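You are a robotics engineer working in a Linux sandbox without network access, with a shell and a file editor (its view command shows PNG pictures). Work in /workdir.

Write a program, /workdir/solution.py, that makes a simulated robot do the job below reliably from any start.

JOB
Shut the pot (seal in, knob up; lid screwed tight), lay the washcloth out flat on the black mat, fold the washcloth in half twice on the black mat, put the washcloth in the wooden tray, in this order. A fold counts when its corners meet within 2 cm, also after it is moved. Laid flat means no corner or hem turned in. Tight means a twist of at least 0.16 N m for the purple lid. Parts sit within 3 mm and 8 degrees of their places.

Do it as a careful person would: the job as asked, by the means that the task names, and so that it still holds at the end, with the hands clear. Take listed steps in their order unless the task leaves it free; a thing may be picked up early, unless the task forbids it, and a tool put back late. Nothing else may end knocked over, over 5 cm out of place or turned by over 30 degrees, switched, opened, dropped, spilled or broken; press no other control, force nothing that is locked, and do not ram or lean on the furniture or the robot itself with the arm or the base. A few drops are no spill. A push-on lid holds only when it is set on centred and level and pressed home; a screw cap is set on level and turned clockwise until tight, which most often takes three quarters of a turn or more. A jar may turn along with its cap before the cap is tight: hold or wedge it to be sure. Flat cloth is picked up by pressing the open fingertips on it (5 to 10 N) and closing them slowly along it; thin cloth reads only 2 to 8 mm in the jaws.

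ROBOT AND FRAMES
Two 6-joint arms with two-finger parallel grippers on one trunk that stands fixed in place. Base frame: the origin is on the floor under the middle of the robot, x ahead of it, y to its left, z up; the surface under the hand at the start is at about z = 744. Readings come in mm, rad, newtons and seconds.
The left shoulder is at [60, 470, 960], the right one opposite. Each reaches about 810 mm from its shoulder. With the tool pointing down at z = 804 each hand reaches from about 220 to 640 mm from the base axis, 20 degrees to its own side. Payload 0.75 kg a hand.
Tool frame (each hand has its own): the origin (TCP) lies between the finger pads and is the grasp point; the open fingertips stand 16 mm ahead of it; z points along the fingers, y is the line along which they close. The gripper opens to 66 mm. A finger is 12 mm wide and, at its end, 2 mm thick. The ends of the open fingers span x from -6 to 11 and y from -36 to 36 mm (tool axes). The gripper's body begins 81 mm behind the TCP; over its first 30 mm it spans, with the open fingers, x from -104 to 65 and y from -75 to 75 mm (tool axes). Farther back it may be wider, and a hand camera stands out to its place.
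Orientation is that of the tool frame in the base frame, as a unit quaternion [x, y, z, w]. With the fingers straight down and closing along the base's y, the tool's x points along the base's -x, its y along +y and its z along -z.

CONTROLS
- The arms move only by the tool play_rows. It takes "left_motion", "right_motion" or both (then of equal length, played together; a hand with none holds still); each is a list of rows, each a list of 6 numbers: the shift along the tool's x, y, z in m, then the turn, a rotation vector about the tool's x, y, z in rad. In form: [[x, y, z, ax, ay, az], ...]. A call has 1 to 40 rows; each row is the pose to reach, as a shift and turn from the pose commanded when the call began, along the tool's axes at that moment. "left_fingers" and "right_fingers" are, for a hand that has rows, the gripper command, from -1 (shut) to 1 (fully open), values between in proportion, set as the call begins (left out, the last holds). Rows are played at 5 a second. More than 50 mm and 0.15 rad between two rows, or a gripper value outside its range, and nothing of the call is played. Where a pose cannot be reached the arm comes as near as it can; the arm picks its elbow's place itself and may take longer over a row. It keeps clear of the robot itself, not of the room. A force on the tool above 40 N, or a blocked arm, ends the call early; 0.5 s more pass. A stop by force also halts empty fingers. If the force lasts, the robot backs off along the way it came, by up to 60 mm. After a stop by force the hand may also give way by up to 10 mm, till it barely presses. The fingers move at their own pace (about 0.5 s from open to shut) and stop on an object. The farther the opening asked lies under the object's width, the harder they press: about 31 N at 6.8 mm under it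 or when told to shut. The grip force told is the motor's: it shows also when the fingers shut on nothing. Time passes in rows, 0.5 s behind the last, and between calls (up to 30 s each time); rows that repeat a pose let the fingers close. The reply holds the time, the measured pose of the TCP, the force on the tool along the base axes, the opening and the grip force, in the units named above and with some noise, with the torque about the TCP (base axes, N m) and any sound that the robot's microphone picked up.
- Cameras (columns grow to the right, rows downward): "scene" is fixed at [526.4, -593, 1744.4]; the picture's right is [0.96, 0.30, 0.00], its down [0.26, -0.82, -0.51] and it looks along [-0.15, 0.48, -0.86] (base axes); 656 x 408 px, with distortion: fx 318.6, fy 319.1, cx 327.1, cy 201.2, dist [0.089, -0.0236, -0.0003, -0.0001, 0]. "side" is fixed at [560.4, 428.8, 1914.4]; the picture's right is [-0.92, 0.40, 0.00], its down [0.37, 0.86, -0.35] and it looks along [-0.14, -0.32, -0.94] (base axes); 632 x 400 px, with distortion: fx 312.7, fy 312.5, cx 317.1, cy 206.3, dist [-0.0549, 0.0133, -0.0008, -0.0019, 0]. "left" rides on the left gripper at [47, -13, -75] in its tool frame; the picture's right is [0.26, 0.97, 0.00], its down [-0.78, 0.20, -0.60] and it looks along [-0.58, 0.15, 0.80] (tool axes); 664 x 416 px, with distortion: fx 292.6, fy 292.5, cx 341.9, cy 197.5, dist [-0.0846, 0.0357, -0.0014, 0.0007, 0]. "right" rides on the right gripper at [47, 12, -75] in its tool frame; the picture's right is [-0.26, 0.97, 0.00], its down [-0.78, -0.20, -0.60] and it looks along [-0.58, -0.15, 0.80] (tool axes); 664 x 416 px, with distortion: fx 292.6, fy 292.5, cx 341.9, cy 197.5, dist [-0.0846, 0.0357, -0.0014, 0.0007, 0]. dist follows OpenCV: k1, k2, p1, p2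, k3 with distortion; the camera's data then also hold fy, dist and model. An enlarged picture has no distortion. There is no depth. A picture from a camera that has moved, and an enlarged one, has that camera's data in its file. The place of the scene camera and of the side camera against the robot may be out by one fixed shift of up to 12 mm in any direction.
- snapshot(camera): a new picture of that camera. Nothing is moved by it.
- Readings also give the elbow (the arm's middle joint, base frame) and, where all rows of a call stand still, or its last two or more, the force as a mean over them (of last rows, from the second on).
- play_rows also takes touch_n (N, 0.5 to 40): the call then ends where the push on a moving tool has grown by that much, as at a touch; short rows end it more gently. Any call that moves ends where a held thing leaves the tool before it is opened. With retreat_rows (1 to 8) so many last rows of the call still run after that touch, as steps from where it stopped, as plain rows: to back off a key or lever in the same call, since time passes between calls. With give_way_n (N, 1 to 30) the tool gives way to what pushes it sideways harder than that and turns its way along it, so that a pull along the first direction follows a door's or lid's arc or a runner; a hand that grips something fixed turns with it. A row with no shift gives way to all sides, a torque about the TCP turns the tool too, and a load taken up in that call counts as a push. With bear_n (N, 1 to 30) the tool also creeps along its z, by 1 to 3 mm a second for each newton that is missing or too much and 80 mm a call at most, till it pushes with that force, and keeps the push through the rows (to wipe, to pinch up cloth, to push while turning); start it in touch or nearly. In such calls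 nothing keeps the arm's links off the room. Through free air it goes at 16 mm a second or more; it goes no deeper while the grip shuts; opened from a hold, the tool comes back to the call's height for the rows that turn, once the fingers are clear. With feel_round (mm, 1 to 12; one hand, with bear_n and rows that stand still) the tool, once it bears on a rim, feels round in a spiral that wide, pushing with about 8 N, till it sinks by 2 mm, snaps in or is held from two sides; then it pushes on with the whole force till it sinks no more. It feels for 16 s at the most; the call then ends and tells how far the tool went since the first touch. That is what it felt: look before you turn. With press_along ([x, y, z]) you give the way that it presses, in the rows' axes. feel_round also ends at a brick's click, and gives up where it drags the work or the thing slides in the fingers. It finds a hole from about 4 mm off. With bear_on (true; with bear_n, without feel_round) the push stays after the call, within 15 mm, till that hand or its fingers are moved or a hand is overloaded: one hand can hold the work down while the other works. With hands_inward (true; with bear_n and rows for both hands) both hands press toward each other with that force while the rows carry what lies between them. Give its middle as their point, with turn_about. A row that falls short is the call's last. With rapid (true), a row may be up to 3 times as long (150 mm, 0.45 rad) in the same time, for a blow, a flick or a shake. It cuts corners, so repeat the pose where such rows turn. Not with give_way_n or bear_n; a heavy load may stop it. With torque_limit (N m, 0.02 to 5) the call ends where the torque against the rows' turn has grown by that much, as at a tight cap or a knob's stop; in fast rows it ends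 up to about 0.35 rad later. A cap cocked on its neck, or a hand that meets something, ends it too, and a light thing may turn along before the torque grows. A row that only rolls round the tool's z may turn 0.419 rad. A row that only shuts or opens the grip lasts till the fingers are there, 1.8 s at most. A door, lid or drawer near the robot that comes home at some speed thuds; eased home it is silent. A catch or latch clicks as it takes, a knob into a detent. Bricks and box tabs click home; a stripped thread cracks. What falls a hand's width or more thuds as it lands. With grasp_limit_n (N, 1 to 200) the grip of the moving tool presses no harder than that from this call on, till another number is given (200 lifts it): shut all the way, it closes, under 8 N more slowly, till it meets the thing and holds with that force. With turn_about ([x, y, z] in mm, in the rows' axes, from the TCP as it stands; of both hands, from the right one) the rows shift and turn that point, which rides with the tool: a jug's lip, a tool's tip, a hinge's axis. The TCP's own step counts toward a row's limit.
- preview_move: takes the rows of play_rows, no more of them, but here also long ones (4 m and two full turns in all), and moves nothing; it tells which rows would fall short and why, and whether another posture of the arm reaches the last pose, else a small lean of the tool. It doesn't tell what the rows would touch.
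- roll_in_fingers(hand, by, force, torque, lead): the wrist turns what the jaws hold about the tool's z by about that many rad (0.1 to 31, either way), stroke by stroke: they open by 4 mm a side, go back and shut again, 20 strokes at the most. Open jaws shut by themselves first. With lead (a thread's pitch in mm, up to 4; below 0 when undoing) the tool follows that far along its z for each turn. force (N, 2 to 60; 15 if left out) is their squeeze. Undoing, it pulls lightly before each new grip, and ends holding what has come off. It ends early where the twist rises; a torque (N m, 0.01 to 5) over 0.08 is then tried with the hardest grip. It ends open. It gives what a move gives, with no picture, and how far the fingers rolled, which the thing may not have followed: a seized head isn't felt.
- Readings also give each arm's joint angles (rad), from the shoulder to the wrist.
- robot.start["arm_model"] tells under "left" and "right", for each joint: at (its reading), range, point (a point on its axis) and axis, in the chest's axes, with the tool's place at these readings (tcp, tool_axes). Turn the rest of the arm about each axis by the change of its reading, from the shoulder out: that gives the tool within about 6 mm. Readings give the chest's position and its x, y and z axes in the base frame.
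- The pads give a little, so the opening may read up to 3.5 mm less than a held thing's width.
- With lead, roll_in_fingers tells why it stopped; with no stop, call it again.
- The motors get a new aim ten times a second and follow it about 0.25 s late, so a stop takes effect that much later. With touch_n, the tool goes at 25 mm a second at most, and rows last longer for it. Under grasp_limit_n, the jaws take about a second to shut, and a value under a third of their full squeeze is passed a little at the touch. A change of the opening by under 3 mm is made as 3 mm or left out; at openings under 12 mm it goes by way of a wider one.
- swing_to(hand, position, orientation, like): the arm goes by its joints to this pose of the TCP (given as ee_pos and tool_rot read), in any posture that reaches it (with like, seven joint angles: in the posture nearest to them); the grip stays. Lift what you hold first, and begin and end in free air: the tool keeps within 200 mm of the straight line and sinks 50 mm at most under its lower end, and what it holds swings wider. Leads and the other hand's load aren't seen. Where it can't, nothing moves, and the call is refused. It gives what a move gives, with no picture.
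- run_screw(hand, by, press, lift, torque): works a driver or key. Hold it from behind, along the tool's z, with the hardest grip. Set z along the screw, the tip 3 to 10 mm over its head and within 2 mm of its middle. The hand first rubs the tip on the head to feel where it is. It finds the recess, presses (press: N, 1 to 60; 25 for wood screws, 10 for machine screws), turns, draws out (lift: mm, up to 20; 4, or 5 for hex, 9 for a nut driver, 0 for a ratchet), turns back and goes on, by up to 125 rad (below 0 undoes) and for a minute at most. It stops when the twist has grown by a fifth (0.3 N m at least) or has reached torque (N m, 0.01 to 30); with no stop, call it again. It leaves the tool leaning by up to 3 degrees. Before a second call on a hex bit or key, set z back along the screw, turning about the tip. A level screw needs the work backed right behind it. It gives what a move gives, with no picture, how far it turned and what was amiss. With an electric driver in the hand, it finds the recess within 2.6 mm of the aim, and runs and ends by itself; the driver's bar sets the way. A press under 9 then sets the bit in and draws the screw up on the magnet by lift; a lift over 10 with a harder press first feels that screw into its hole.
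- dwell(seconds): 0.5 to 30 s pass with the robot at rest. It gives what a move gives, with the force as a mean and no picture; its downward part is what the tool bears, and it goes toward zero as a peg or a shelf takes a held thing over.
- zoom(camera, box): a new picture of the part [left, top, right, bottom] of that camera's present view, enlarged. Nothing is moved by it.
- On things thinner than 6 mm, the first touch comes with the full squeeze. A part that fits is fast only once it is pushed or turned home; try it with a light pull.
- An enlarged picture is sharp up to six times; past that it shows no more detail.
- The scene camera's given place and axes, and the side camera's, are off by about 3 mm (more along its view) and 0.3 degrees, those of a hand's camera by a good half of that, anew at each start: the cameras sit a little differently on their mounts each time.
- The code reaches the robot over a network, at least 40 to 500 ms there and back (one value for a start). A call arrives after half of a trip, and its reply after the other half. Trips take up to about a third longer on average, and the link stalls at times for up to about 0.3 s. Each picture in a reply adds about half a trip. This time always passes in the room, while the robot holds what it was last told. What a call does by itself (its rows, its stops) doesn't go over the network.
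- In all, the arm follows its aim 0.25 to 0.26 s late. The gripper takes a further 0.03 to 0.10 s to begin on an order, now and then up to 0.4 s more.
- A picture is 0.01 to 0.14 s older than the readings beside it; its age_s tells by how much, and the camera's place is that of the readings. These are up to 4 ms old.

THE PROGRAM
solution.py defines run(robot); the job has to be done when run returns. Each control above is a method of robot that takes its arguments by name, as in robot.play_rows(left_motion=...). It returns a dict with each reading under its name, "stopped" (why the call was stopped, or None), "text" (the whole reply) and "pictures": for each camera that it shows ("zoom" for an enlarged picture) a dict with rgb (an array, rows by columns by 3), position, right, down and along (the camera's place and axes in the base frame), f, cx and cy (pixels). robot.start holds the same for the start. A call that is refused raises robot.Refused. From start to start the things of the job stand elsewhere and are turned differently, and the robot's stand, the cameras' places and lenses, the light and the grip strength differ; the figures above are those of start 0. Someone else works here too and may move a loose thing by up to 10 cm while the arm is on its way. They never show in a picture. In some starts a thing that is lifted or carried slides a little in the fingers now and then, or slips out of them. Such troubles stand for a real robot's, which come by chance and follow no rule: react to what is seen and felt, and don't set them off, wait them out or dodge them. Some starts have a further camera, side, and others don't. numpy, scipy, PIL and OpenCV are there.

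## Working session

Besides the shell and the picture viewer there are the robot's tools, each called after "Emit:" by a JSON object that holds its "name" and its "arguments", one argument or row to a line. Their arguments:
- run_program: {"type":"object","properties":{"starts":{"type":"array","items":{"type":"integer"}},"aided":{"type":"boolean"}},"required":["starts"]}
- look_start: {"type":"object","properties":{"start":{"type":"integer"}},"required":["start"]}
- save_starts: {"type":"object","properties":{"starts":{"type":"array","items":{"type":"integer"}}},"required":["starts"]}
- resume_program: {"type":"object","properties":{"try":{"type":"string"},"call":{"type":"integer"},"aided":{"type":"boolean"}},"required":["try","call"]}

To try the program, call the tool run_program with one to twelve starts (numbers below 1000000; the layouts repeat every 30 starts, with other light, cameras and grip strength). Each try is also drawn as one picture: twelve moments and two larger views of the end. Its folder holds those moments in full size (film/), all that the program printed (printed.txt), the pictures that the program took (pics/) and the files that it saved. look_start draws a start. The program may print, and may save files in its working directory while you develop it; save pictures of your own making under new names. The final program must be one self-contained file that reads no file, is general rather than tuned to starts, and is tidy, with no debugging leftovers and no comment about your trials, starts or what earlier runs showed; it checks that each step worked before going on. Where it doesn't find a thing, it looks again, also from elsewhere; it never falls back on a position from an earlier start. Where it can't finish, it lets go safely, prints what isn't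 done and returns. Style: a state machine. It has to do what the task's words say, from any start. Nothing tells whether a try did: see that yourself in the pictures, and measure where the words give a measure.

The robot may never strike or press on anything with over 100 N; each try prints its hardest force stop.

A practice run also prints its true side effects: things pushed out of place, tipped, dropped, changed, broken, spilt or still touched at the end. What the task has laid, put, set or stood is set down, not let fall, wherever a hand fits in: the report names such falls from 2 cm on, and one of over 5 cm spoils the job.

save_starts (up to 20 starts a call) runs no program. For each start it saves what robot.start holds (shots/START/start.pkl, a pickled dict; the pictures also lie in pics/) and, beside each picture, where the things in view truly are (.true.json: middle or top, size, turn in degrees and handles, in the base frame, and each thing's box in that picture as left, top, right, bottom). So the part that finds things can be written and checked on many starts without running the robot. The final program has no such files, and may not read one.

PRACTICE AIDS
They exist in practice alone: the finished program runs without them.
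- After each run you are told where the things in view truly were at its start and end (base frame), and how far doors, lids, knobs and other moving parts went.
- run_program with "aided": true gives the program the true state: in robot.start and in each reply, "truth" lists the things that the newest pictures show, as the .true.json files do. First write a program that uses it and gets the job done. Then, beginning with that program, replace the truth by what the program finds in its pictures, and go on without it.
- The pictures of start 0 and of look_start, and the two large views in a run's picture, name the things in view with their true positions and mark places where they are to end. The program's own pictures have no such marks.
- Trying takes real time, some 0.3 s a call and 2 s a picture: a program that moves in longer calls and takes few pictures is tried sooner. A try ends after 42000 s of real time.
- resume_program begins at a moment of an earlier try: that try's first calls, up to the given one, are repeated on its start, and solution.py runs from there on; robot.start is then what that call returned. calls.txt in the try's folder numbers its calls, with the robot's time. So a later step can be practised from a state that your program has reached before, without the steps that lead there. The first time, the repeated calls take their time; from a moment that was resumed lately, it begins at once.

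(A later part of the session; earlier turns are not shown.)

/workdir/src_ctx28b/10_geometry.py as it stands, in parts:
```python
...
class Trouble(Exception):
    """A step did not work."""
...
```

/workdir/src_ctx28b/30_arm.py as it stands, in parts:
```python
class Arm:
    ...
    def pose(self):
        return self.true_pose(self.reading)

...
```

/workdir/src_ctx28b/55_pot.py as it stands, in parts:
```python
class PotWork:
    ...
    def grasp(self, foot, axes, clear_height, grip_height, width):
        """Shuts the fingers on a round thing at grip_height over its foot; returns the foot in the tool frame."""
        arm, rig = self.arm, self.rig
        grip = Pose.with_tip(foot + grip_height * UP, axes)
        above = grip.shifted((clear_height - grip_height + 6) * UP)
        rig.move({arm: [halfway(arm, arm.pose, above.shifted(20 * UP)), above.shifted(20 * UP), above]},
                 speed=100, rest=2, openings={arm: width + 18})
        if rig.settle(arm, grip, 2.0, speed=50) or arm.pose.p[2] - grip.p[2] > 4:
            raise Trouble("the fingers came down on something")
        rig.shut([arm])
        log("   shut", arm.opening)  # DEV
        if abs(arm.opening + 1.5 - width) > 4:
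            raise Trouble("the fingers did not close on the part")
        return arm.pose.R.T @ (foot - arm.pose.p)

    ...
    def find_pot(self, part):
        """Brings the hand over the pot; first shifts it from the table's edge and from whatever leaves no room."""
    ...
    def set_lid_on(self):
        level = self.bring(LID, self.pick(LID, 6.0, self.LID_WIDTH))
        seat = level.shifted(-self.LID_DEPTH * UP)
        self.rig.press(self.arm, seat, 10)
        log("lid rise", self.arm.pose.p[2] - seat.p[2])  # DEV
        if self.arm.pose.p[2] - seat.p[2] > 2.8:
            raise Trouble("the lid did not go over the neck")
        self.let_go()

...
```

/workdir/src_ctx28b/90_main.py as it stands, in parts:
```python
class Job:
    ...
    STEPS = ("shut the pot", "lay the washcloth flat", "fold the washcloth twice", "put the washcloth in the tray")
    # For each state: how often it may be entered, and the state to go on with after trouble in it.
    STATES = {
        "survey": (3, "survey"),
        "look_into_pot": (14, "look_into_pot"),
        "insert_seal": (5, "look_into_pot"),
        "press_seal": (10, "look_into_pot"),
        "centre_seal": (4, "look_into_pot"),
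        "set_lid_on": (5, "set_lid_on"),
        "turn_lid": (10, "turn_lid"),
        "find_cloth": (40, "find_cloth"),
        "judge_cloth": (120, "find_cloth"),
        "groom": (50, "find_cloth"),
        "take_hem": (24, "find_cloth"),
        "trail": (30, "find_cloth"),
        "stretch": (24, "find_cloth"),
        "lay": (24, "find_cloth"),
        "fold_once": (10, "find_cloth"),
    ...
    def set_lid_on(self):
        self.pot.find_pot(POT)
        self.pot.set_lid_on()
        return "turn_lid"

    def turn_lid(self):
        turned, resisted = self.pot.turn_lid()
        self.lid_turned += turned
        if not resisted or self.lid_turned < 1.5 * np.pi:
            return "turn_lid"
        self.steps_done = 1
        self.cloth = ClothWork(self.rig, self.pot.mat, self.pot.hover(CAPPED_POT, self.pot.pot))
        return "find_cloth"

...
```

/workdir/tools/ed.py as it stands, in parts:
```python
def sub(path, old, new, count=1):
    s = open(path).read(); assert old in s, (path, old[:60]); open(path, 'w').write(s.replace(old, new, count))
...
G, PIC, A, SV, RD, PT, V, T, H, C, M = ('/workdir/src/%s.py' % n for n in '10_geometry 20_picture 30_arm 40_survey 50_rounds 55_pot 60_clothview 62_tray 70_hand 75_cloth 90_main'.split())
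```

```bash
cd /workdir && cp -r src src_ctx29 && PYTHONPATH=tools python3 - <<'E'
from ed import *
sub(PT, '''        if self.arm.pose.p[2] - seat.p[2] > 2.8:
            raise Trouble("the lid did not go over the neck")''', '''        if not -3.0 < self.arm.pose.p[2] - seat.p[2] < 1.5:
            raise Trouble("the lid does not sit level on the neck")''')
sub(PT, '''        arm, rig = self.arm, self.rig
        self.find_pot(CAPPED_POT)
        top =''', '''        arm, rig = self.arm, self.rig
        top =''')
sub(M, '''        "set_lid_on": (5, "set_lid_on"),
        "turn_lid": (10, "turn_lid"),''', '''        "set_lid_on": (8, "look_at_lid"),
        "look_at_lid": (20, "set_lid_on"),
        "turn_lid": (12, "look_at_lid"),''')
sub(M, '''        self.pot.find_pot(POT)
        self.pot.set_lid_on()
        return "turn_lid"
''', '''        self.pot.find_pot(POT)
        self.lid_turned = 0.0
        self.pot.set_lid_on()
        return "look_at_lid"

    def look_at_lid(self):
        self.pot.find_pot(CAPPED_POT)
        return "turn_lid"
''')
sub(M, '''        if not resisted or self.lid_turned < 1.5 * np.pi:
            return "turn_lid"''', '''        if not resisted or self.lid_turned < 1.5 * np.pi:
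            return "look_at_lid"''')
E
./build; python3 tools/lint.py | head -3; ls runs/252_start1003/pics/*.png | sort -V | tail -12; cat src/60_clothview.py
```

```text
2331 solution.py
unused globals []
unused in Hand ['SCOOP_MARGIN']
attr never read: set()
runs/252_start1003/pics/804_zoom.png
runs/252_start1003/pics/805_zoom.png
runs/252_start1003/pics/806_scene.png
runs/252_start1003/pics/808_right.png
runs/252_start1003/pics/812_zoom.png
runs/252_start1003/pics/819_scene.png
runs/252_start1003/pics/821_scene.png
runs/252_start1003/pics/827_zoom.png
runs/252_start1003/pics/828_zoom.png
runs/252_start1003/pics/829_zoom.png
runs/252_start1003/pics/830_scene.png
runs/252_start1003/pics/832_right.png
CLOTH_SIDE = 296.0
CLOTH_THICKNESS = 1.5
CLOTH_Z = MAT_Z + CLOTH_THICKNESS
FIRST_STRIPE = 30.0
# The score from which on a bend of the outline is a corner of the hem.
TRUE_CORNER = 0.45
# The flaw from which on a corner's tip stands up, and from which on it is turned in.
RAISED_TIP, TURNED_TIP = 10.5, 12.5


def yellowness(colour):
    return -0.5 * colour[..., 0] + 2 * colour[..., 1]


def cloth_masks(colour, step):
    """Where a plan shows cloth, and where it shows the cloth's white stripes."""
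    blue, green, light = np.nan_to_num(colour).transpose(2, 0, 1)
    yellow = np.uint8((yellowness(colour) > 0.62) & (green > 0.11) & (light > -1.25))
    yellow = cv2.morphologyEx(yellow, cv2.MORPH_OPEN, disc(2 / step))
    total, weight = (cv2.GaussianBlur(np.float32(image), (0, 0), 6 / step) for image in (light * yellow, yellow))
    shaded = (np.abs(blue + 0.53) < 0.1) & (green > -0.02) & (light > total / (weight + 1e-6) - 0.3)
    white = ((light > -0.05) & (blue < -0.2) & ~is_wood(colour)) | shaded
    white &= cv2.dilate(yellow, disc(12 / step)) > 0
    cloth = cv2.morphologyEx(yellow | white, cv2.MORPH_CLOSE, disc(7 / step))
    return cv2.morphologyEx(cloth, cv2.MORPH_OPEN, disc(2 / step)) > 0, (cloth > 0) & (yellow == 0)


def fit_line(points):
    """A point on the line, its direction from the first point to the last, and the largest miss."""
    middle = points.mean(axis=0)
    direction = np.linalg.svd(points - middle)[2][0]
    direction = direction * np.sign(direction @ (points[-1] - points[0]) + 1e-9)
    return middle, direction, np.abs((points - middle) @ across(direction)).max()


def crossing(a, along_a, b, along_b):
    return a + along_a * ((b - a) @ across(along_b)) / (along_a @ across(along_b) + 1e-9)


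class Spot:
    """A place on a straight stretch of the cloth's rim, and the way into the cloth from there."""

    def __init__(self, place, inward):
        self.place, self.inward = place, inward

    @staticmethod
    def between(first, second):
        """The middle of the side that runs anticlockwise from one corner to the other."""
        return Spot((first.place + second.place) / 2, across(unit(second.place - first.place)))

    def seen_in(self, view):
        """This spot, shifted in or out to where the rim lies in another view; None if that is not there."""
        offsets = view.outline[view.clear] - self.place
        depths = (offsets @ self.inward)[np.abs(offsets @ across(self.inward)) < 45]
        depths = depths[np.abs(depths) < 22]
        return Spot(self.place + np.median(depths) * self.inward, self.inward) if len(depths) > 8 else None


class Edge(Spot):
    """A place on the cloth's outline."""

    def __init__(self, view, index):
        super().__init__(view.along(index, 0), across(unit(view.along(index, 16) - view.along(index, -16))))

    def seen_in(self, view):
        """The same edge in another view; None if it is not there."""
        distances = np.linalg.norm(view.outline - self.place, axis=1)
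        edges = (Edge(view, index) for index in np.argsort(distances) if view.clear[index] and distances[index] < 22)
        return next((edge for edge in edges if edge.inward @ self.inward > 0.7), None)


class Corner:
    """A sharp bend of the cloth's outline.

    Its score tells how much it is like a flat corner of the hem, striped which leg the stripes run along,
    and gap how much of its tip is missing."""

    def __init__(self, view, index, span=np.arange(6, 35, 2)):
        lines = [fit_line(view.along(index, way * span)) for way in (1, -1)]
        self.view, self.index = view, index
        self.legs = np.array([line[1] for line in lines])
        self.angle = np.arccos(np.clip(self.legs[0] @ self.legs[1], -1, 1))
        self.inward = unit(self.legs.sum(axis=0))
        self.place = crossing(*lines[0][:2], *lines[1][:2])
        self.gap = float(np.linalg.norm(view.outline - self.place, axis=1).min())
        if self.gap > 25:
            self.place, self.gap = view.outline[index], 25.0
        self.hems = [view.straight_run(index, way) for way in (1, -1)]
        square = abs(self.angle - np.pi / 2) < 0.35 and max(line[2] for line in lines) < 4
        patterns = [self.pattern(view, *legs) for legs in (self.legs, self.legs[::-1])]
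        self.score = max(patterns) if square else 0.0
        self.striped = int(np.argmax(patterns))

    def seen_in(self, view):
        """The nearest corner like this one in another view, a true one if there is any; None if the cloth is gone."""
        for corners in (view.true_corners, view.corners):
            near = [c for c in corners if length(c.place - self.place) < 32 and c.inward @ self.inward > 0.6]
            if near:
                return min(near, key=lambda corner: length(corner.place - self.place))
        return self if np.linalg.norm(view.outline - self.place, axis=1).min() < 12 else None

    @property
    def tip(self):
        """The spot to scoop it by, across its very end."""
        return Spot(self.place + (self.gap - 6) * (6 < self.gap < 25) * self.inward, self.inward)

    def leg_along(self, way):
        return int(np.argmax(self.legs @ way))

    def beside(self, leg, distance=22.0):
        """The spot on one of its hems, this far from the tip."""
        normal = across(self.legs[leg])
        return Spot(self.place + distance * self.legs[leg], normal * np.sign(normal @ self.inward))

    def pattern(self, view, along, other):
        """The share of a stripe along one hem that is white, less the share of white beside it."""
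        def white(offsets):
            places = self.place + np.arange(6, 43, 4)[:, None, None] * along + np.array(offsets)[:, None] * other
            return view.at(view.stripes, places).mean()

        return max(white(stripe + np.array([-2, 0, 2])) - 2 * white(stripe + np.array([-21, -17, -13, 13, 17]))
                   for stripe in FIRST_STRIPE + np.array([-3, 0, 3]))


class SheetCorner(Corner):
    """The corner that lies farthest in a direction, from the hems' course beside it."""

    def __init__(self, view, direction):
        super().__init__(view, int(np.argmax(view.outline @ direction)), np.arange(16, 71, 2))

    def seen_in(self, view):
        """This corner, shifted to where its hems lie in another view; None if the cloth is gone."""
        offsets, normals, misses = view.outline[view.clear] - self.place, across(self.legs), []
        for leg, normal in zip(self.legs, normals):
            beside = (offsets @ normal)[(np.abs(offsets @ leg - 32) < 16) & (np.abs(offsets @ normal) < 14)]
            if len(beside) < 5:
                return self if np.linalg.norm(view.outline - self.place, axis=1).min() < 15 else None
            misses.append(np.median(beside))
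        shifted = copy(self)
        shifted.place = self.place + np.linalg.lstsq(normals, misses, rcond=0.3)[0]
        return shifted


class ClothView:
    """The cloth as pictures show it from above: what all of them have as cloth at height z."""

    def __init__(self, plan, pictures, z=CLOTH_Z):
        self.plan = plan
        quiet, _DEV['nodump'] = _DEV.get('nodump'), True  # DEV
        self.parts = [ClothView(plan, [picture], z) for picture in pictures] if len(pictures) > 1 else []
        _DEV['nodump'] = quiet  # DEV
        seen = np.array([plan.draw(picture, z, picture.hidden) < 0.5 for picture in pictures])
        masks, stripes = np.swapaxes([cloth_masks(plan.draw(picture, z), plan.step) for picture in pictures], 0, 1)
        self.stripes = ((stripes & seen).sum(axis=0) / np.maximum(seen.sum(axis=0), 1)).astype(np.float32)
        self.unseen = cv2.dilate((~seen.any(axis=0)).astype(np.float32), disc(4 / plan.step))
        mask = (masks & seen).any(axis=0) & (masks | ~seen).all(axis=0)
        contours = cv2.findContours(mask.astype(np.uint8), cv2.RETR_EXTERNAL, cv2.CHAIN_APPROX_NONE)[0]
        contour = max(contours, key=cv2.contourArea, default=None)
        self.area = 0.0 if contour is None else cv2.contourArea(contour) * plan.step ** 2
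        self.found = self.area > 1200
        self.corners = []
        if self.found:
            self.mask = cv2.drawContours(np.zeros(plan.shape, np.uint8), [contour], -1, 1, -1) > 0
            self.middle = plan.xy[self.mask].mean(axis=0)
            self.trace(plan.place(contour[:, 0]))
            self.corners = [Corner(self, index) for index in self.bends()]
        if not quiet: dump_view(self, pictures, seen, z)  # DEV

    def trace(self, points):
        """The outline, a point every 2 mm, anticlockwise."""
        if (across(points - self.middle) * (np.roll(points, -1, axis=0) - points)).sum() < 0:
            points = points[::-1]
        points = np.mean([np.roll(points, k, axis=0) for k in range(-1, 2)], axis=0)
        run = np.r_[0, np.cumsum(np.linalg.norm(np.diff(points, axis=0, append=points[:1]), axis=1))]
        marks = np.arange(0, run[-1], 2.0)
        self.outline = np.column_stack([np.interp(marks, run[:-1], c, period=run[-1]) for c in points.T])
        self.clear = self.at(self.unseen, self.outline[None])[0] < 0.5

    def at(self, image, places):
        cells = self.plan.cell(places).astype(np.float32)
        return cv2.remap(image, cells[..., 0], cells[..., 1], cv2.INTER_LINEAR, borderMode=cv2.BORDER_REPLICATE)

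    def along(self, index, distance):
        return self.outline[(index + np.round(np.asarray(distance) / 2).astype(int)) % len(self.outline)]

    def bends(self):
        """Where the outline is in clear view and turns outwards most sharply."""
        ahead = unit(np.roll(self.outline, -10, axis=0) - self.outline)
        behind = unit(self.outline - np.roll(self.outline, 10, axis=0))
        bend = np.arctan2((across(behind) * ahead).sum(axis=1), (behind * ahead).sum(axis=1))
        near = range(-10, 11)
        sharpest = bend >= np.max([np.roll(bend, k) for k in near], axis=0)
        return np.flatnonzero(sharpest & (bend > 0.8) & np.all([np.roll(self.clear, k) for k in near], axis=0))

    def straight_run(self, index, way):
        """How far the outline runs on from a corner without a kink."""
        for distance in range(24, int(CLOTH_SIDE), 6):
            first, last = (self.along(index, way * np.array([start, start + 16])) for start in (8, distance))
            if (unit(first[1] - first[0]) @ unit(last[1] - last[0]) < 0.9
                    or not self.clear[(index + way * (distance + 16) // 2) % len(self.clear)]):
                break
        return distance + 6

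    def flaw(self, corner, reach):
        """How far a corner is from lying flat and sharp.

        That is by how much its tip falls short of where its hems, taken over this reach, would meet,
        plus by how much it is too broad on either side."""
        hems = [fit_line(self.along(corner.index, way * np.arange(44, reach, 2))) for way in (1, -1)]
        offsets, inward = self.outline - crossing(*hems[0][:2], *hems[1][:2]), unit(hems[0][1] + hems[1][1])
        depths = offsets @ inward
        return depths.min() + np.ptp(offsets[depths < depths.min() + 8] @ across(inward)) / 2 - 8

    def top_tip(self, corner):
        """The tip of a folded cloth's top layer, from where its first stripe ends. corner's axes point outwards."""
        run, found = np.arange(-90.0, 35.0), []
        for (along, out), nearest in zip((corner.axes, corner.axes[::-1]), (-6, 24)):
            for slope in np.arange(-0.42, 0.43, 0.03):
                way, side = unit(along + slope * out), unit(out - slope * along)
                lines = corner.centre + np.arange(nearest - 68, nearest)[:, None, None] * side + run[:, None] * way
                white = self.at(self.stripes, lines)
                shares = np.convolve(white[:, run < -25].mean(axis=1), np.bartlett(13), "same")
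                best = np.argmax(shares)
                end = lines[best, np.argmax(np.cumsum(white[best] - 0.6))]
                found.append((shares[best], end + (FIRST_STRIPE - 4) * side))
        return max(found, key=lambda tip: tip[0])[1]

    @property
    def true_corners(self):
        """The corners of the hem that show in this view or in one of its pictures, the clearest first."""
        found = []
        for corner in sorted(chain(self.corners, *(part.corners for part in self.parts)), key=lambda c: -c.score):
            if corner.score > TRUE_CORNER and all(length(corner.place - other.place) > 20 for other in found):
                found.append(corner)
        return found

    def likely_corners(self, direction):
        """All that may be a corner: true corners, other bends, and the outline's far end in this direction."""
        return self.true_corners + self.corners + [SheetCorner(self, direction)]


class Sheet:
    """The outline taken as a four-sided sheet: its corners anticlockwise from the far left, its sides and its fill."""

    def __init__(self, view):
        angle = wrap(np.radians(cv2.minAreaRect(view.outline.astype(np.float32))[2]), np.pi / 2)
        self.corners = [SheetCorner(view, heading(angle + (2 * k + 1) * np.pi / 4)) for k in range(4)]
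        self.far_left, self.near_left, self.near_right, self.far_right = self.corners
        self.places = np.array([corner.place for corner in self.corners])
        self.middle, self.turn = self.places.mean(axis=0), angle
        self.sides = np.linalg.norm(self.places - np.roll(self.places, -1, axis=0), axis=1)
        self.fill = view.area / max(cv2.contourArea(self.places.astype(np.float32)), 1.0)
        self.gaps = np.array([corner.gap for corner in self.corners])
        self.shown, self.share = view.clear.mean(), view.area / CLOTH_SIDE ** 2
        self.flaws = {corner: view.flaw(corner, np.clip(self.sides.min() - 18, 100, 200)) for corner in self.corners}
        self.far_flaw = max(self.flaws[self.far_left], self.flaws[self.far_right])
        # The near corners count a little less: the folds will lie on them.
        self.flaw = max(self.far_flaw, self.flaws[self.near_left] - 2, self.flaws[self.near_right] - 2)
        log("sheet", self.middle, "sides", self.sides, "fill %.3f" % self.fill, "gaps", self.gaps, "share %.3f" % self.share, "flaws", np.array(list(self.flaws.values())).round(), "turn", np.degrees(angle))  # DEV

    def measures(self, depth, width, under, over, gap):
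        """Whether it is a full rectangle of this depth and width, give or take."""
        misses = self.sides - [depth, width, depth, width]
        return bool(((-under < misses) & (misses < over) & (self.gaps < gap)).all()
                    and 0.93 < self.fill < 1.05 and self.shown > 0.85)


def hanging_length(picture, tip):
    """How far the cloth hangs down from tip; 0 if it does not."""
    step = 2.0
    sideways = at_height(across(unit((tip - picture.pose.p)[:2])), 0.0)
    drops, offsets = np.arange(0, tip[2] - MAT_Z, step), np.arange(-200, 201, step)
    pixels = picture.project(tip - drops[:, None, None] * UP + offsets[:, None] * sideways)
    cloth = cloth_masks(picture.sample(pixels), step)[0]
    labels = cv2.connectedComponents(cloth.astype(np.uint8))[1]
    below = labels[(drops > 20) & (drops < 120)][:, np.abs(offsets) < 50]
    dump('hang', picture.sample(pixels, picture.rgb.astype(np.float32)) * (0.6 + 0.4 * cloth[..., None]))  # DEV
    if (below > 0).mean() < 0.15:
        return 0.0
    return float(drops[(labels == np.bincount(below[below > 0]).argmax()).any(axis=1)].max())
```

View /workdir/runs/252_start1003/film.png

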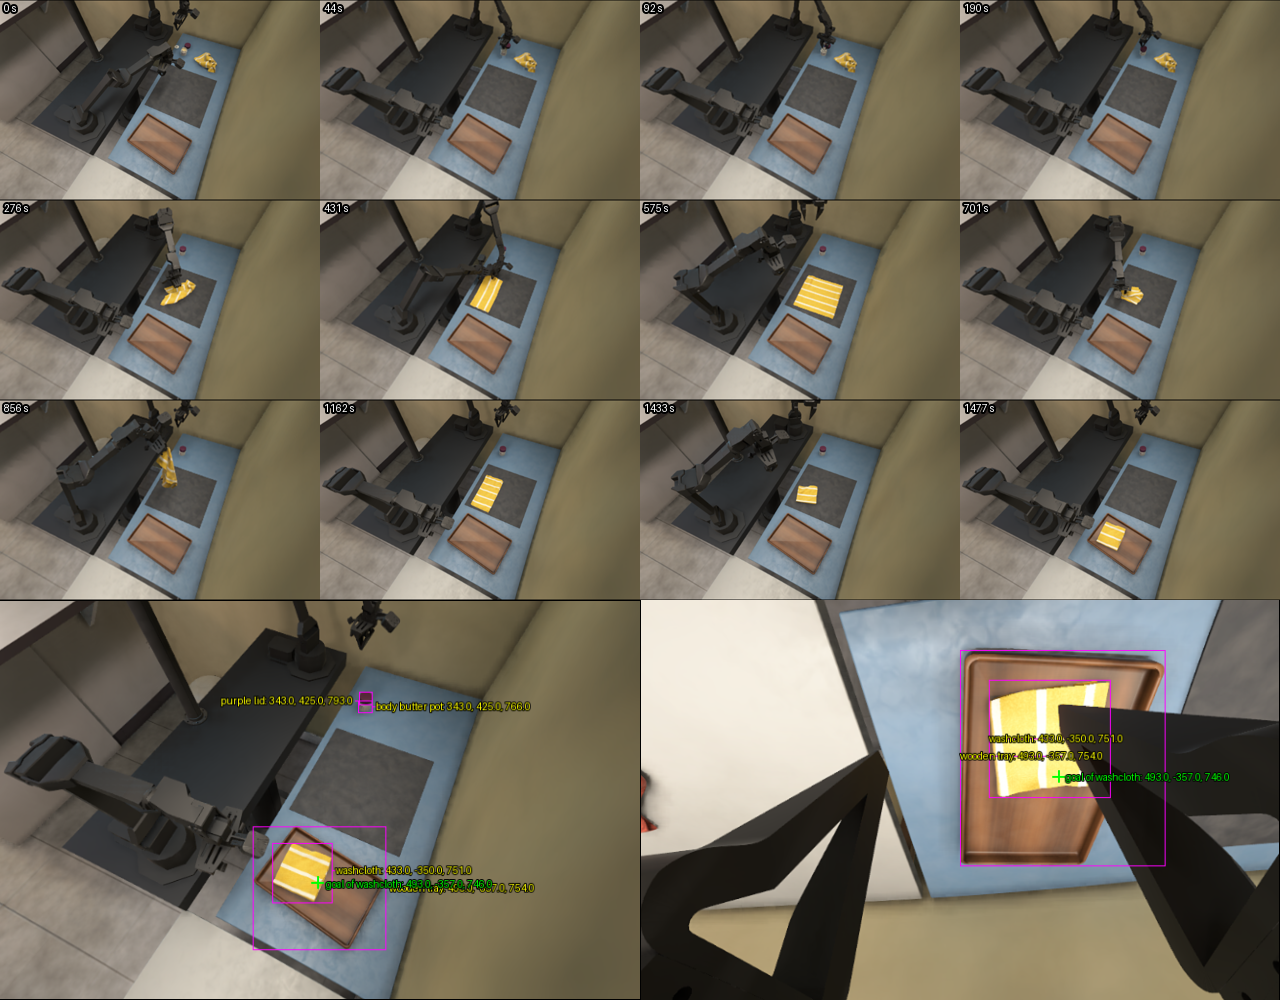

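```bash
cd /workdir; for r in 234 243 246 247 248 249 250 251; do for f in runs/${r}_*/log.txt; do grep -H -E "REL (stowed)|SLIP" $f | sed 's/runs.//; s/.log.txt//' | cut -c1-200; done; done
```

```text
234_start165:[192 368s] REL stowed BR [591,-273,6] TR-BR [-2,2,2] BL [596,-269,15] TL-BL [0,2,-7] BL-BR [5,4,9] ALL 11.0 xy 8.1
234_start165:[197 374s] SLIP [2.6 9.9] yaw 3.11
234_start165:[206 392s] REL stowed BR [588,-277,5] TR-BR [-1,2,1] BL [594,-273,14] TL-BL [0,2,-8] BL-BR [6,4,9] ALL 11.5 xy 8.5
234_start165:[211 398s] SLIP [-0.4 10. ] yaw 2.46
234_start166:[212 413s] REL stowed BR [555,-324,3] TR-BR [1,0,2] BL [563,-326,7] TL-BL [0,3,-2] BL-BR [8,-2,4] ALL 9.2 xy 8.2
234_start166:[217 418s] SLIP [-6.1 -0.3] yaw -0.05
234_start166:[226 436s] REL stowed BR [554,-328,3] TR-BR [1,1,2] BL [561,-329,7] TL-BL [1,2,-2] BL-BR [7,-1,4] ALL 8.3 xy 8.1
234_start166:[231 441s] SLIP [-8.1 -0. ] yaw -1.06
234_start167:[186 281s] REL stowed BR [529,-317,3] TR-BR [-3,4,1] BL [530,-307,5] TL-BL [1,0,-2] BL-BR [1,10,2] ALL 10.2 xy 10.2
234_start167:[191 284s] SLIP [-7.   0.6] yaw 2.99
234_start167:[200 298s] REL stowed BR [526,-321,3] TR-BR [-3,5,1] BL [528,-311,5] TL-BL [0,0,-2] BL-BR [2,10,2] ALL 10.4 xy 10.2
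234_start167:[205 301s] SLIP [-6.  -0.6] yaw 1.48
234_start168:[439 764s] REL stowed BR [513,-279,6] TR-BR [-4,17,-3] BL [523,-250,9] TL-BL [-2,4,1] BL-BR [10,29,3] ALL 34.2 xy 34.0
234_start168:[444 767s] SLIP [5.9 4.2] yaw -9.91
234_start168:[644 1095s] REL stowed BR [510,-259,3] TR-BR [-8,14,9] BL [505,-251,19] TL-BL [1,3,-7] BL-BR [-5,8,16] ALL 18.6 xy 16.1
234_start168:[649 1098s] SLIP [3.  0.9] yaw -1.59
234_start168:[658 1112s] REL stowed BR [506,-265,3] TR-BR [-8,15,8] BL [501,-257,18] TL-BL [1,3,-7] BL-BR [-5,8,15] ALL 18.8 xy 17.0
234_start168:[663 1115s] SLIP [1.1 3. ] yaw -1.54
234_start169:[523 898s] REL stowed BR [495,-351,3] TR-BR [-3,13,0] BL [502,-343,9] TL-BL [1,2,-6] BL-BR [7,8,6] ALL 13.3 xy 13.3
234_start169:[528 900s] SLIP [-8.   0.5] yaw -11.38
234_start169:[537 915s] REL stowed BR [490,-357,3] TR-BR [-2,13,0] BL [498,-350,8] TL-BL [1,3,-5] BL-BR [8,7,5] ALL 13.5 xy 13.5
234_start169:[542 918s] SLIP [-10.    0.6] yaw -13.03
234_start170:[186 284s] REL stowed BR [487,-280,3] TR-BR [1,9,2] BL [491,-269,9] TL-BL [0,0,-3] BL-BR [4,11,6] ALL 13.2 xy 11.7
234_start170:[191 287s] SLIP [-1. -4.] yaw 2.82
234_start170:[200 302s] REL stowed BR [481,-285,3] TR-BR [1,9,2] BL [485,-274,9] TL-BL [0,0,-3] BL-BR [4,11,6] ALL 13.2 xy 11.7
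234_start170:[205 304s] SLIP [-2. -3.] yaw 3.3
234_start171:[186 339s] REL stowed BR [584,-323,3] TR-BR [-2,3,2] BL [584,-311,12] TL-BL [-1,-2,-7] BL-BR [0,12,9] ALL 15.0 xy 12.0
234_start171:[191 343s] SLIP [ 0. -2.] yaw 6.42
234_start171:[200 360s] REL stowed BR [580,-325,3] TR-BR [-3,2,2] BL [579,-314,11] TL-BL [0,-2,-6] BL-BR [-1,11,8] ALL 13.6 xy 11.0
234_start171:[205 365s] SLIP [-1. -2.] yaw 7.04
234_start174:[230 366s] REL stowed BR [545,-241,3] TR-BR [0,10,0] BL [549,-230,8] TL-BL [-2,0,-4] BL-BR [4,11,5] ALL 12.7 xy 11.7
234_start174:[235 368s] SLIP [5.1 0.7] yaw -2.57
234_start174:[244 383s] REL stowed BR [539,-246,3] TR-BR [-1,10,0] BL [542,-236,8] TL-BL [-2,1,-4] BL-BR [3,10,5] ALL 11.6 xy 11.0
234_start174:[249 385s] SLIP [5.1 0.7] yaw -2.4
234_start175:[254 434s] REL stowed BR [579,-359,3] TR-BR [-1,2,1] BL [588,-348,6] TL-BL [-2,13,-3] BL-BR [9,11,3] ALL 25.0 xy 25.0
234_start175:[259 438s] SLIP [1.2 1.9] yaw -2.72
234_start175:[268 453s] REL stowed BR [578,-361,3] TR-BR [-1,3,1] BL [587,-349,5] TL-BL [-2,12,-2] BL-BR [9,12,2] ALL 25.0 xy 25.0
234_start175:[273 457s] SLIP [0.1 1. ] yaw -3.35
234_start191:[289 552s] REL stowed BR [519,-311,3] TR-BR [-10,16,0] BL [525,-310,6] TL-BL [-14,16,-2] BL-BR [6,1,3] ALL 22.1 xy 21.9
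234_start191:[294 557s] SLIP [-19.5  17.8] yaw 10.61
234_start191:[637 1238s] REL stowed BR [517,-322,3] TR-BR [-1,5,1] BL [518,-313,10] TL-BL [3,3,-6] BL-BR [1,9,7] ALL 12.7 xy 12.6
234_start191:[642 1243s] SLIP [ 5.9 -1.4] yaw 1.91
234_start191:[651 1260s] REL stowed BR [514,-327,3] TR-BR [-2,5,1] BL [514,-317,9] TL-BL [3,2,-6] BL-BR [0,10,6] ALL 12.4 xy 12.4
234_start191:[656 1265s] SLIP [ 4.9 -2.1] yaw 1.18
243_start223:[319 519s] REL stowed BR [516,-275,3] TR-BR [0,3,1] BL [520,-274,8] TL-BL [-1,3,-2] BL-BR [4,1,5] ALL 6.5 xy 5.0
243_start223:[324 521s] SLIP [-4.7  9.1] yaw -0.53
243_start224:[316 516s] REL stowed BR [477,-277,3] TR-BR [-2,7,1] BL [476,-266,7] TL-BL [0,5,-2] BL-BR [-1,11,4] ALL 16.2 xy 16.0
243_start224:[321 519s] SLIP [-4. -1.] yaw 8.78
243_start225:[341 569s] REL stowed BR [572,-249,3] TR-BR [-3,1,5] BL [577,-248,13] TL-BL [0,2,-2] BL-BR [5,1,10] ALL 11.2 xy 8.2
243_start225:[346 572s] SLIP [0.2 8. ] yaw 8.47
243_start226:[446 808s] REL stowed BR [566,-334,4] TR-BR [-15,14,2] BL [544,-335,8] TL-BL [15,12,-2] BL-BR [-22,-1,4] ALL 22.4 xy 22.0
243_start226:[451 811s] SLIP [-5.2  7.8] yaw -2.66
243_start227:[314 565s] REL stowed BR [510,-296,3] TR-BR [-1,2,6] BL [507,-292,11] TL-BL [-1,4,-1] BL-BR [-3,4,8] ALL 11.4 xy 8.9
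243_start227:[319 569s] SLIP [-3. -0.] yaw 9.01
243_start228:[313 547s] REL stowed BR [475,-254,3] TR-BR [-3,2,1] BL [484,-251,15] TL-BL [-1,2,-12] BL-BR [9,3,12] ALL 16.3 xy 12.0
243_start228:[318 551s] SLIP [ 9.7 -3.9] yaw 7.23
243_start229:[289 541s] REL stowed BR [490,-327,3] TR-BR [-4,3,2] BL [484,-316,12] TL-BL [0,0,-6] BL-BR [-6,11,9] ALL 15.4 xy 12.5
243_start229:[294 546s] SLIP [-4.  -0.9] yaw -5.71
243_start230:[278 475s] REL stowed BR [481,-274,3] TR-BR [-3,3,1] BL [480,-264,7] TL-BL [-2,-1,-2] BL-BR [-1,10,4] ALL 10.8 xy 10.0
243_start230:[283 478s] SLIP [-5.  -0.8] yaw 4.05
243_start231:[308 552s] REL stowed BR [582,-318,8] TR-BR [-22,-16,-3] BL [571,-315,30] TL-BL [0,11,-12] BL-BR [-11,3,22] ALL 34.5 xy 32.0
243_start231:[313 556s] SLIP [9.2 3.5] yaw 13.81
243_start232:[345 624s] REL stowed BR [576,-331,3] TR-BR [-2,6,1] BL [565,-325,26] TL-BL [9,5,-20] BL-BR [-11,6,23] ALL 26.2 xy 12.5
243_start232:[350 628s] SLIP [ 8.9 -2.3] yaw -3.1
243_start233:[622 1103s] REL stowed BR [481,-235,3] TR-BR [-12,13,3] BL [480,-230,8] TL-BL [-1,5,-2] BL-BR [-1,5,5] ALL 17.9 xy 17.7
243_start233:[627 1106s] SLIP [ 6.  -0.2] yaw -1.71
246_start234:[520 1013s] REL stowed BR [526,-238,3] TR-BR [-5,7,1] BL [514,-227,14] TL-BL [7,3,-9] BL-BR [-12,11,11] ALL 19.6 xy 16.3
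246_start234:[525 1018s] SLIP [ 0. -2.] yaw 2.77
246_start235:[532 1104s] REL stowed BR [571,-326,3] TR-BR [0,1,4] BL [561,-316,16] TL-BL [4,2,-12] BL-BR [-10,10,13] ALL 19.2 xy 14.1
246_start235:[537 1109s] SLIP [ 8.  -1.2] yaw 4.09
246_start236:[329 628s] REL stowed BR [586,-342,7] TR-BR [-6,8,1] BL [582,-335,12] TL-BL [-1,4,-2] BL-BR [-4,7,5] ALL 12.4 xy 12.1
246_start236:[334 633s] SLIP [-3.  -0.1] yaw 14.97
246_start237:[304 504s] REL stowed BR [631,-295,3] TR-BR [-6,10,0] BL [622,-285,11] TL-BL [-2,1,-5] BL-BR [-9,10,8] ALL 15.8 xy 15.6
246_start237:[309 507s] SLIP [-5.  9.] yaw 4.0
246_start238:[276 421s] REL stowed BR [540,-249,3] TR-BR [-6,8,2] BL [538,-241,12] TL-BL [-3,1,-6] BL-BR [-2,8,9] ALL 12.2 xy 10.3
246_start238:[281 423s] SLIP [-4. -0.] yaw -0.31
246_start239:[280 521s] REL stowed BR [508,-289,3] TR-BR [-3,4,0] BL [513,-284,8] TL-BL [-2,-1,-3] BL-BR [5,5,5] ALL 9.5 xy 8.1
246_start239:[285 526s] SLIP [-2. -5.] yaw 6.61
246_start240:[273 426s] REL stowed BR [502,-291,3] TR-BR [-3,6,4] BL [501,-283,13] TL-BL [-3,5,-5] BL-BR [-1,8,10] ALL 14.5 xy 13.6
246_start240:[278 429s] SLIP [-4.  1.] yaw 5.7
246_start241:[310 477s] REL stowed BR [600,-319,4] TR-BR [-2,2,2] BL [597,-314,8] TL-BL [-1,1,-1] BL-BR [-3,5,4] ALL 7.8 xy 7.2
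246_start241:[315 479s] SLIP [-5.   0.3] yaw 21.68
246_start243:[269 513s] REL stowed BR [575,-308,3] TR-BR [-5,8,3] BL [578,-303,9] TL-BL [-2,6,-2] BL-BR [3,5,6] ALL 11.7 xy 11.0
246_start243:[274 518s] SLIP [-6. -0.] yaw 6.87
246_start244:[304 608s] REL stowed BR [536,-326,3] TR-BR [-5,5,5] BL [524,-320,17] TL-BL [1,1,-11] BL-BR [-12,6,14] ALL 19.4 xy 13.4
246_start244:[309 614s] SLIP [10.9 -2.3] yaw 12.85
246_start245:[343 566s] REL stowed BR [681,-280,3] TR-BR [1,2,2] BL [679,-269,9] TL-BL [0,2,-1] BL-BR [-2,11,6] ALL 14.1 xy 13.2
246_start245:[348 569s] SLIP [ 6.  -0.4] yaw -9.62
```

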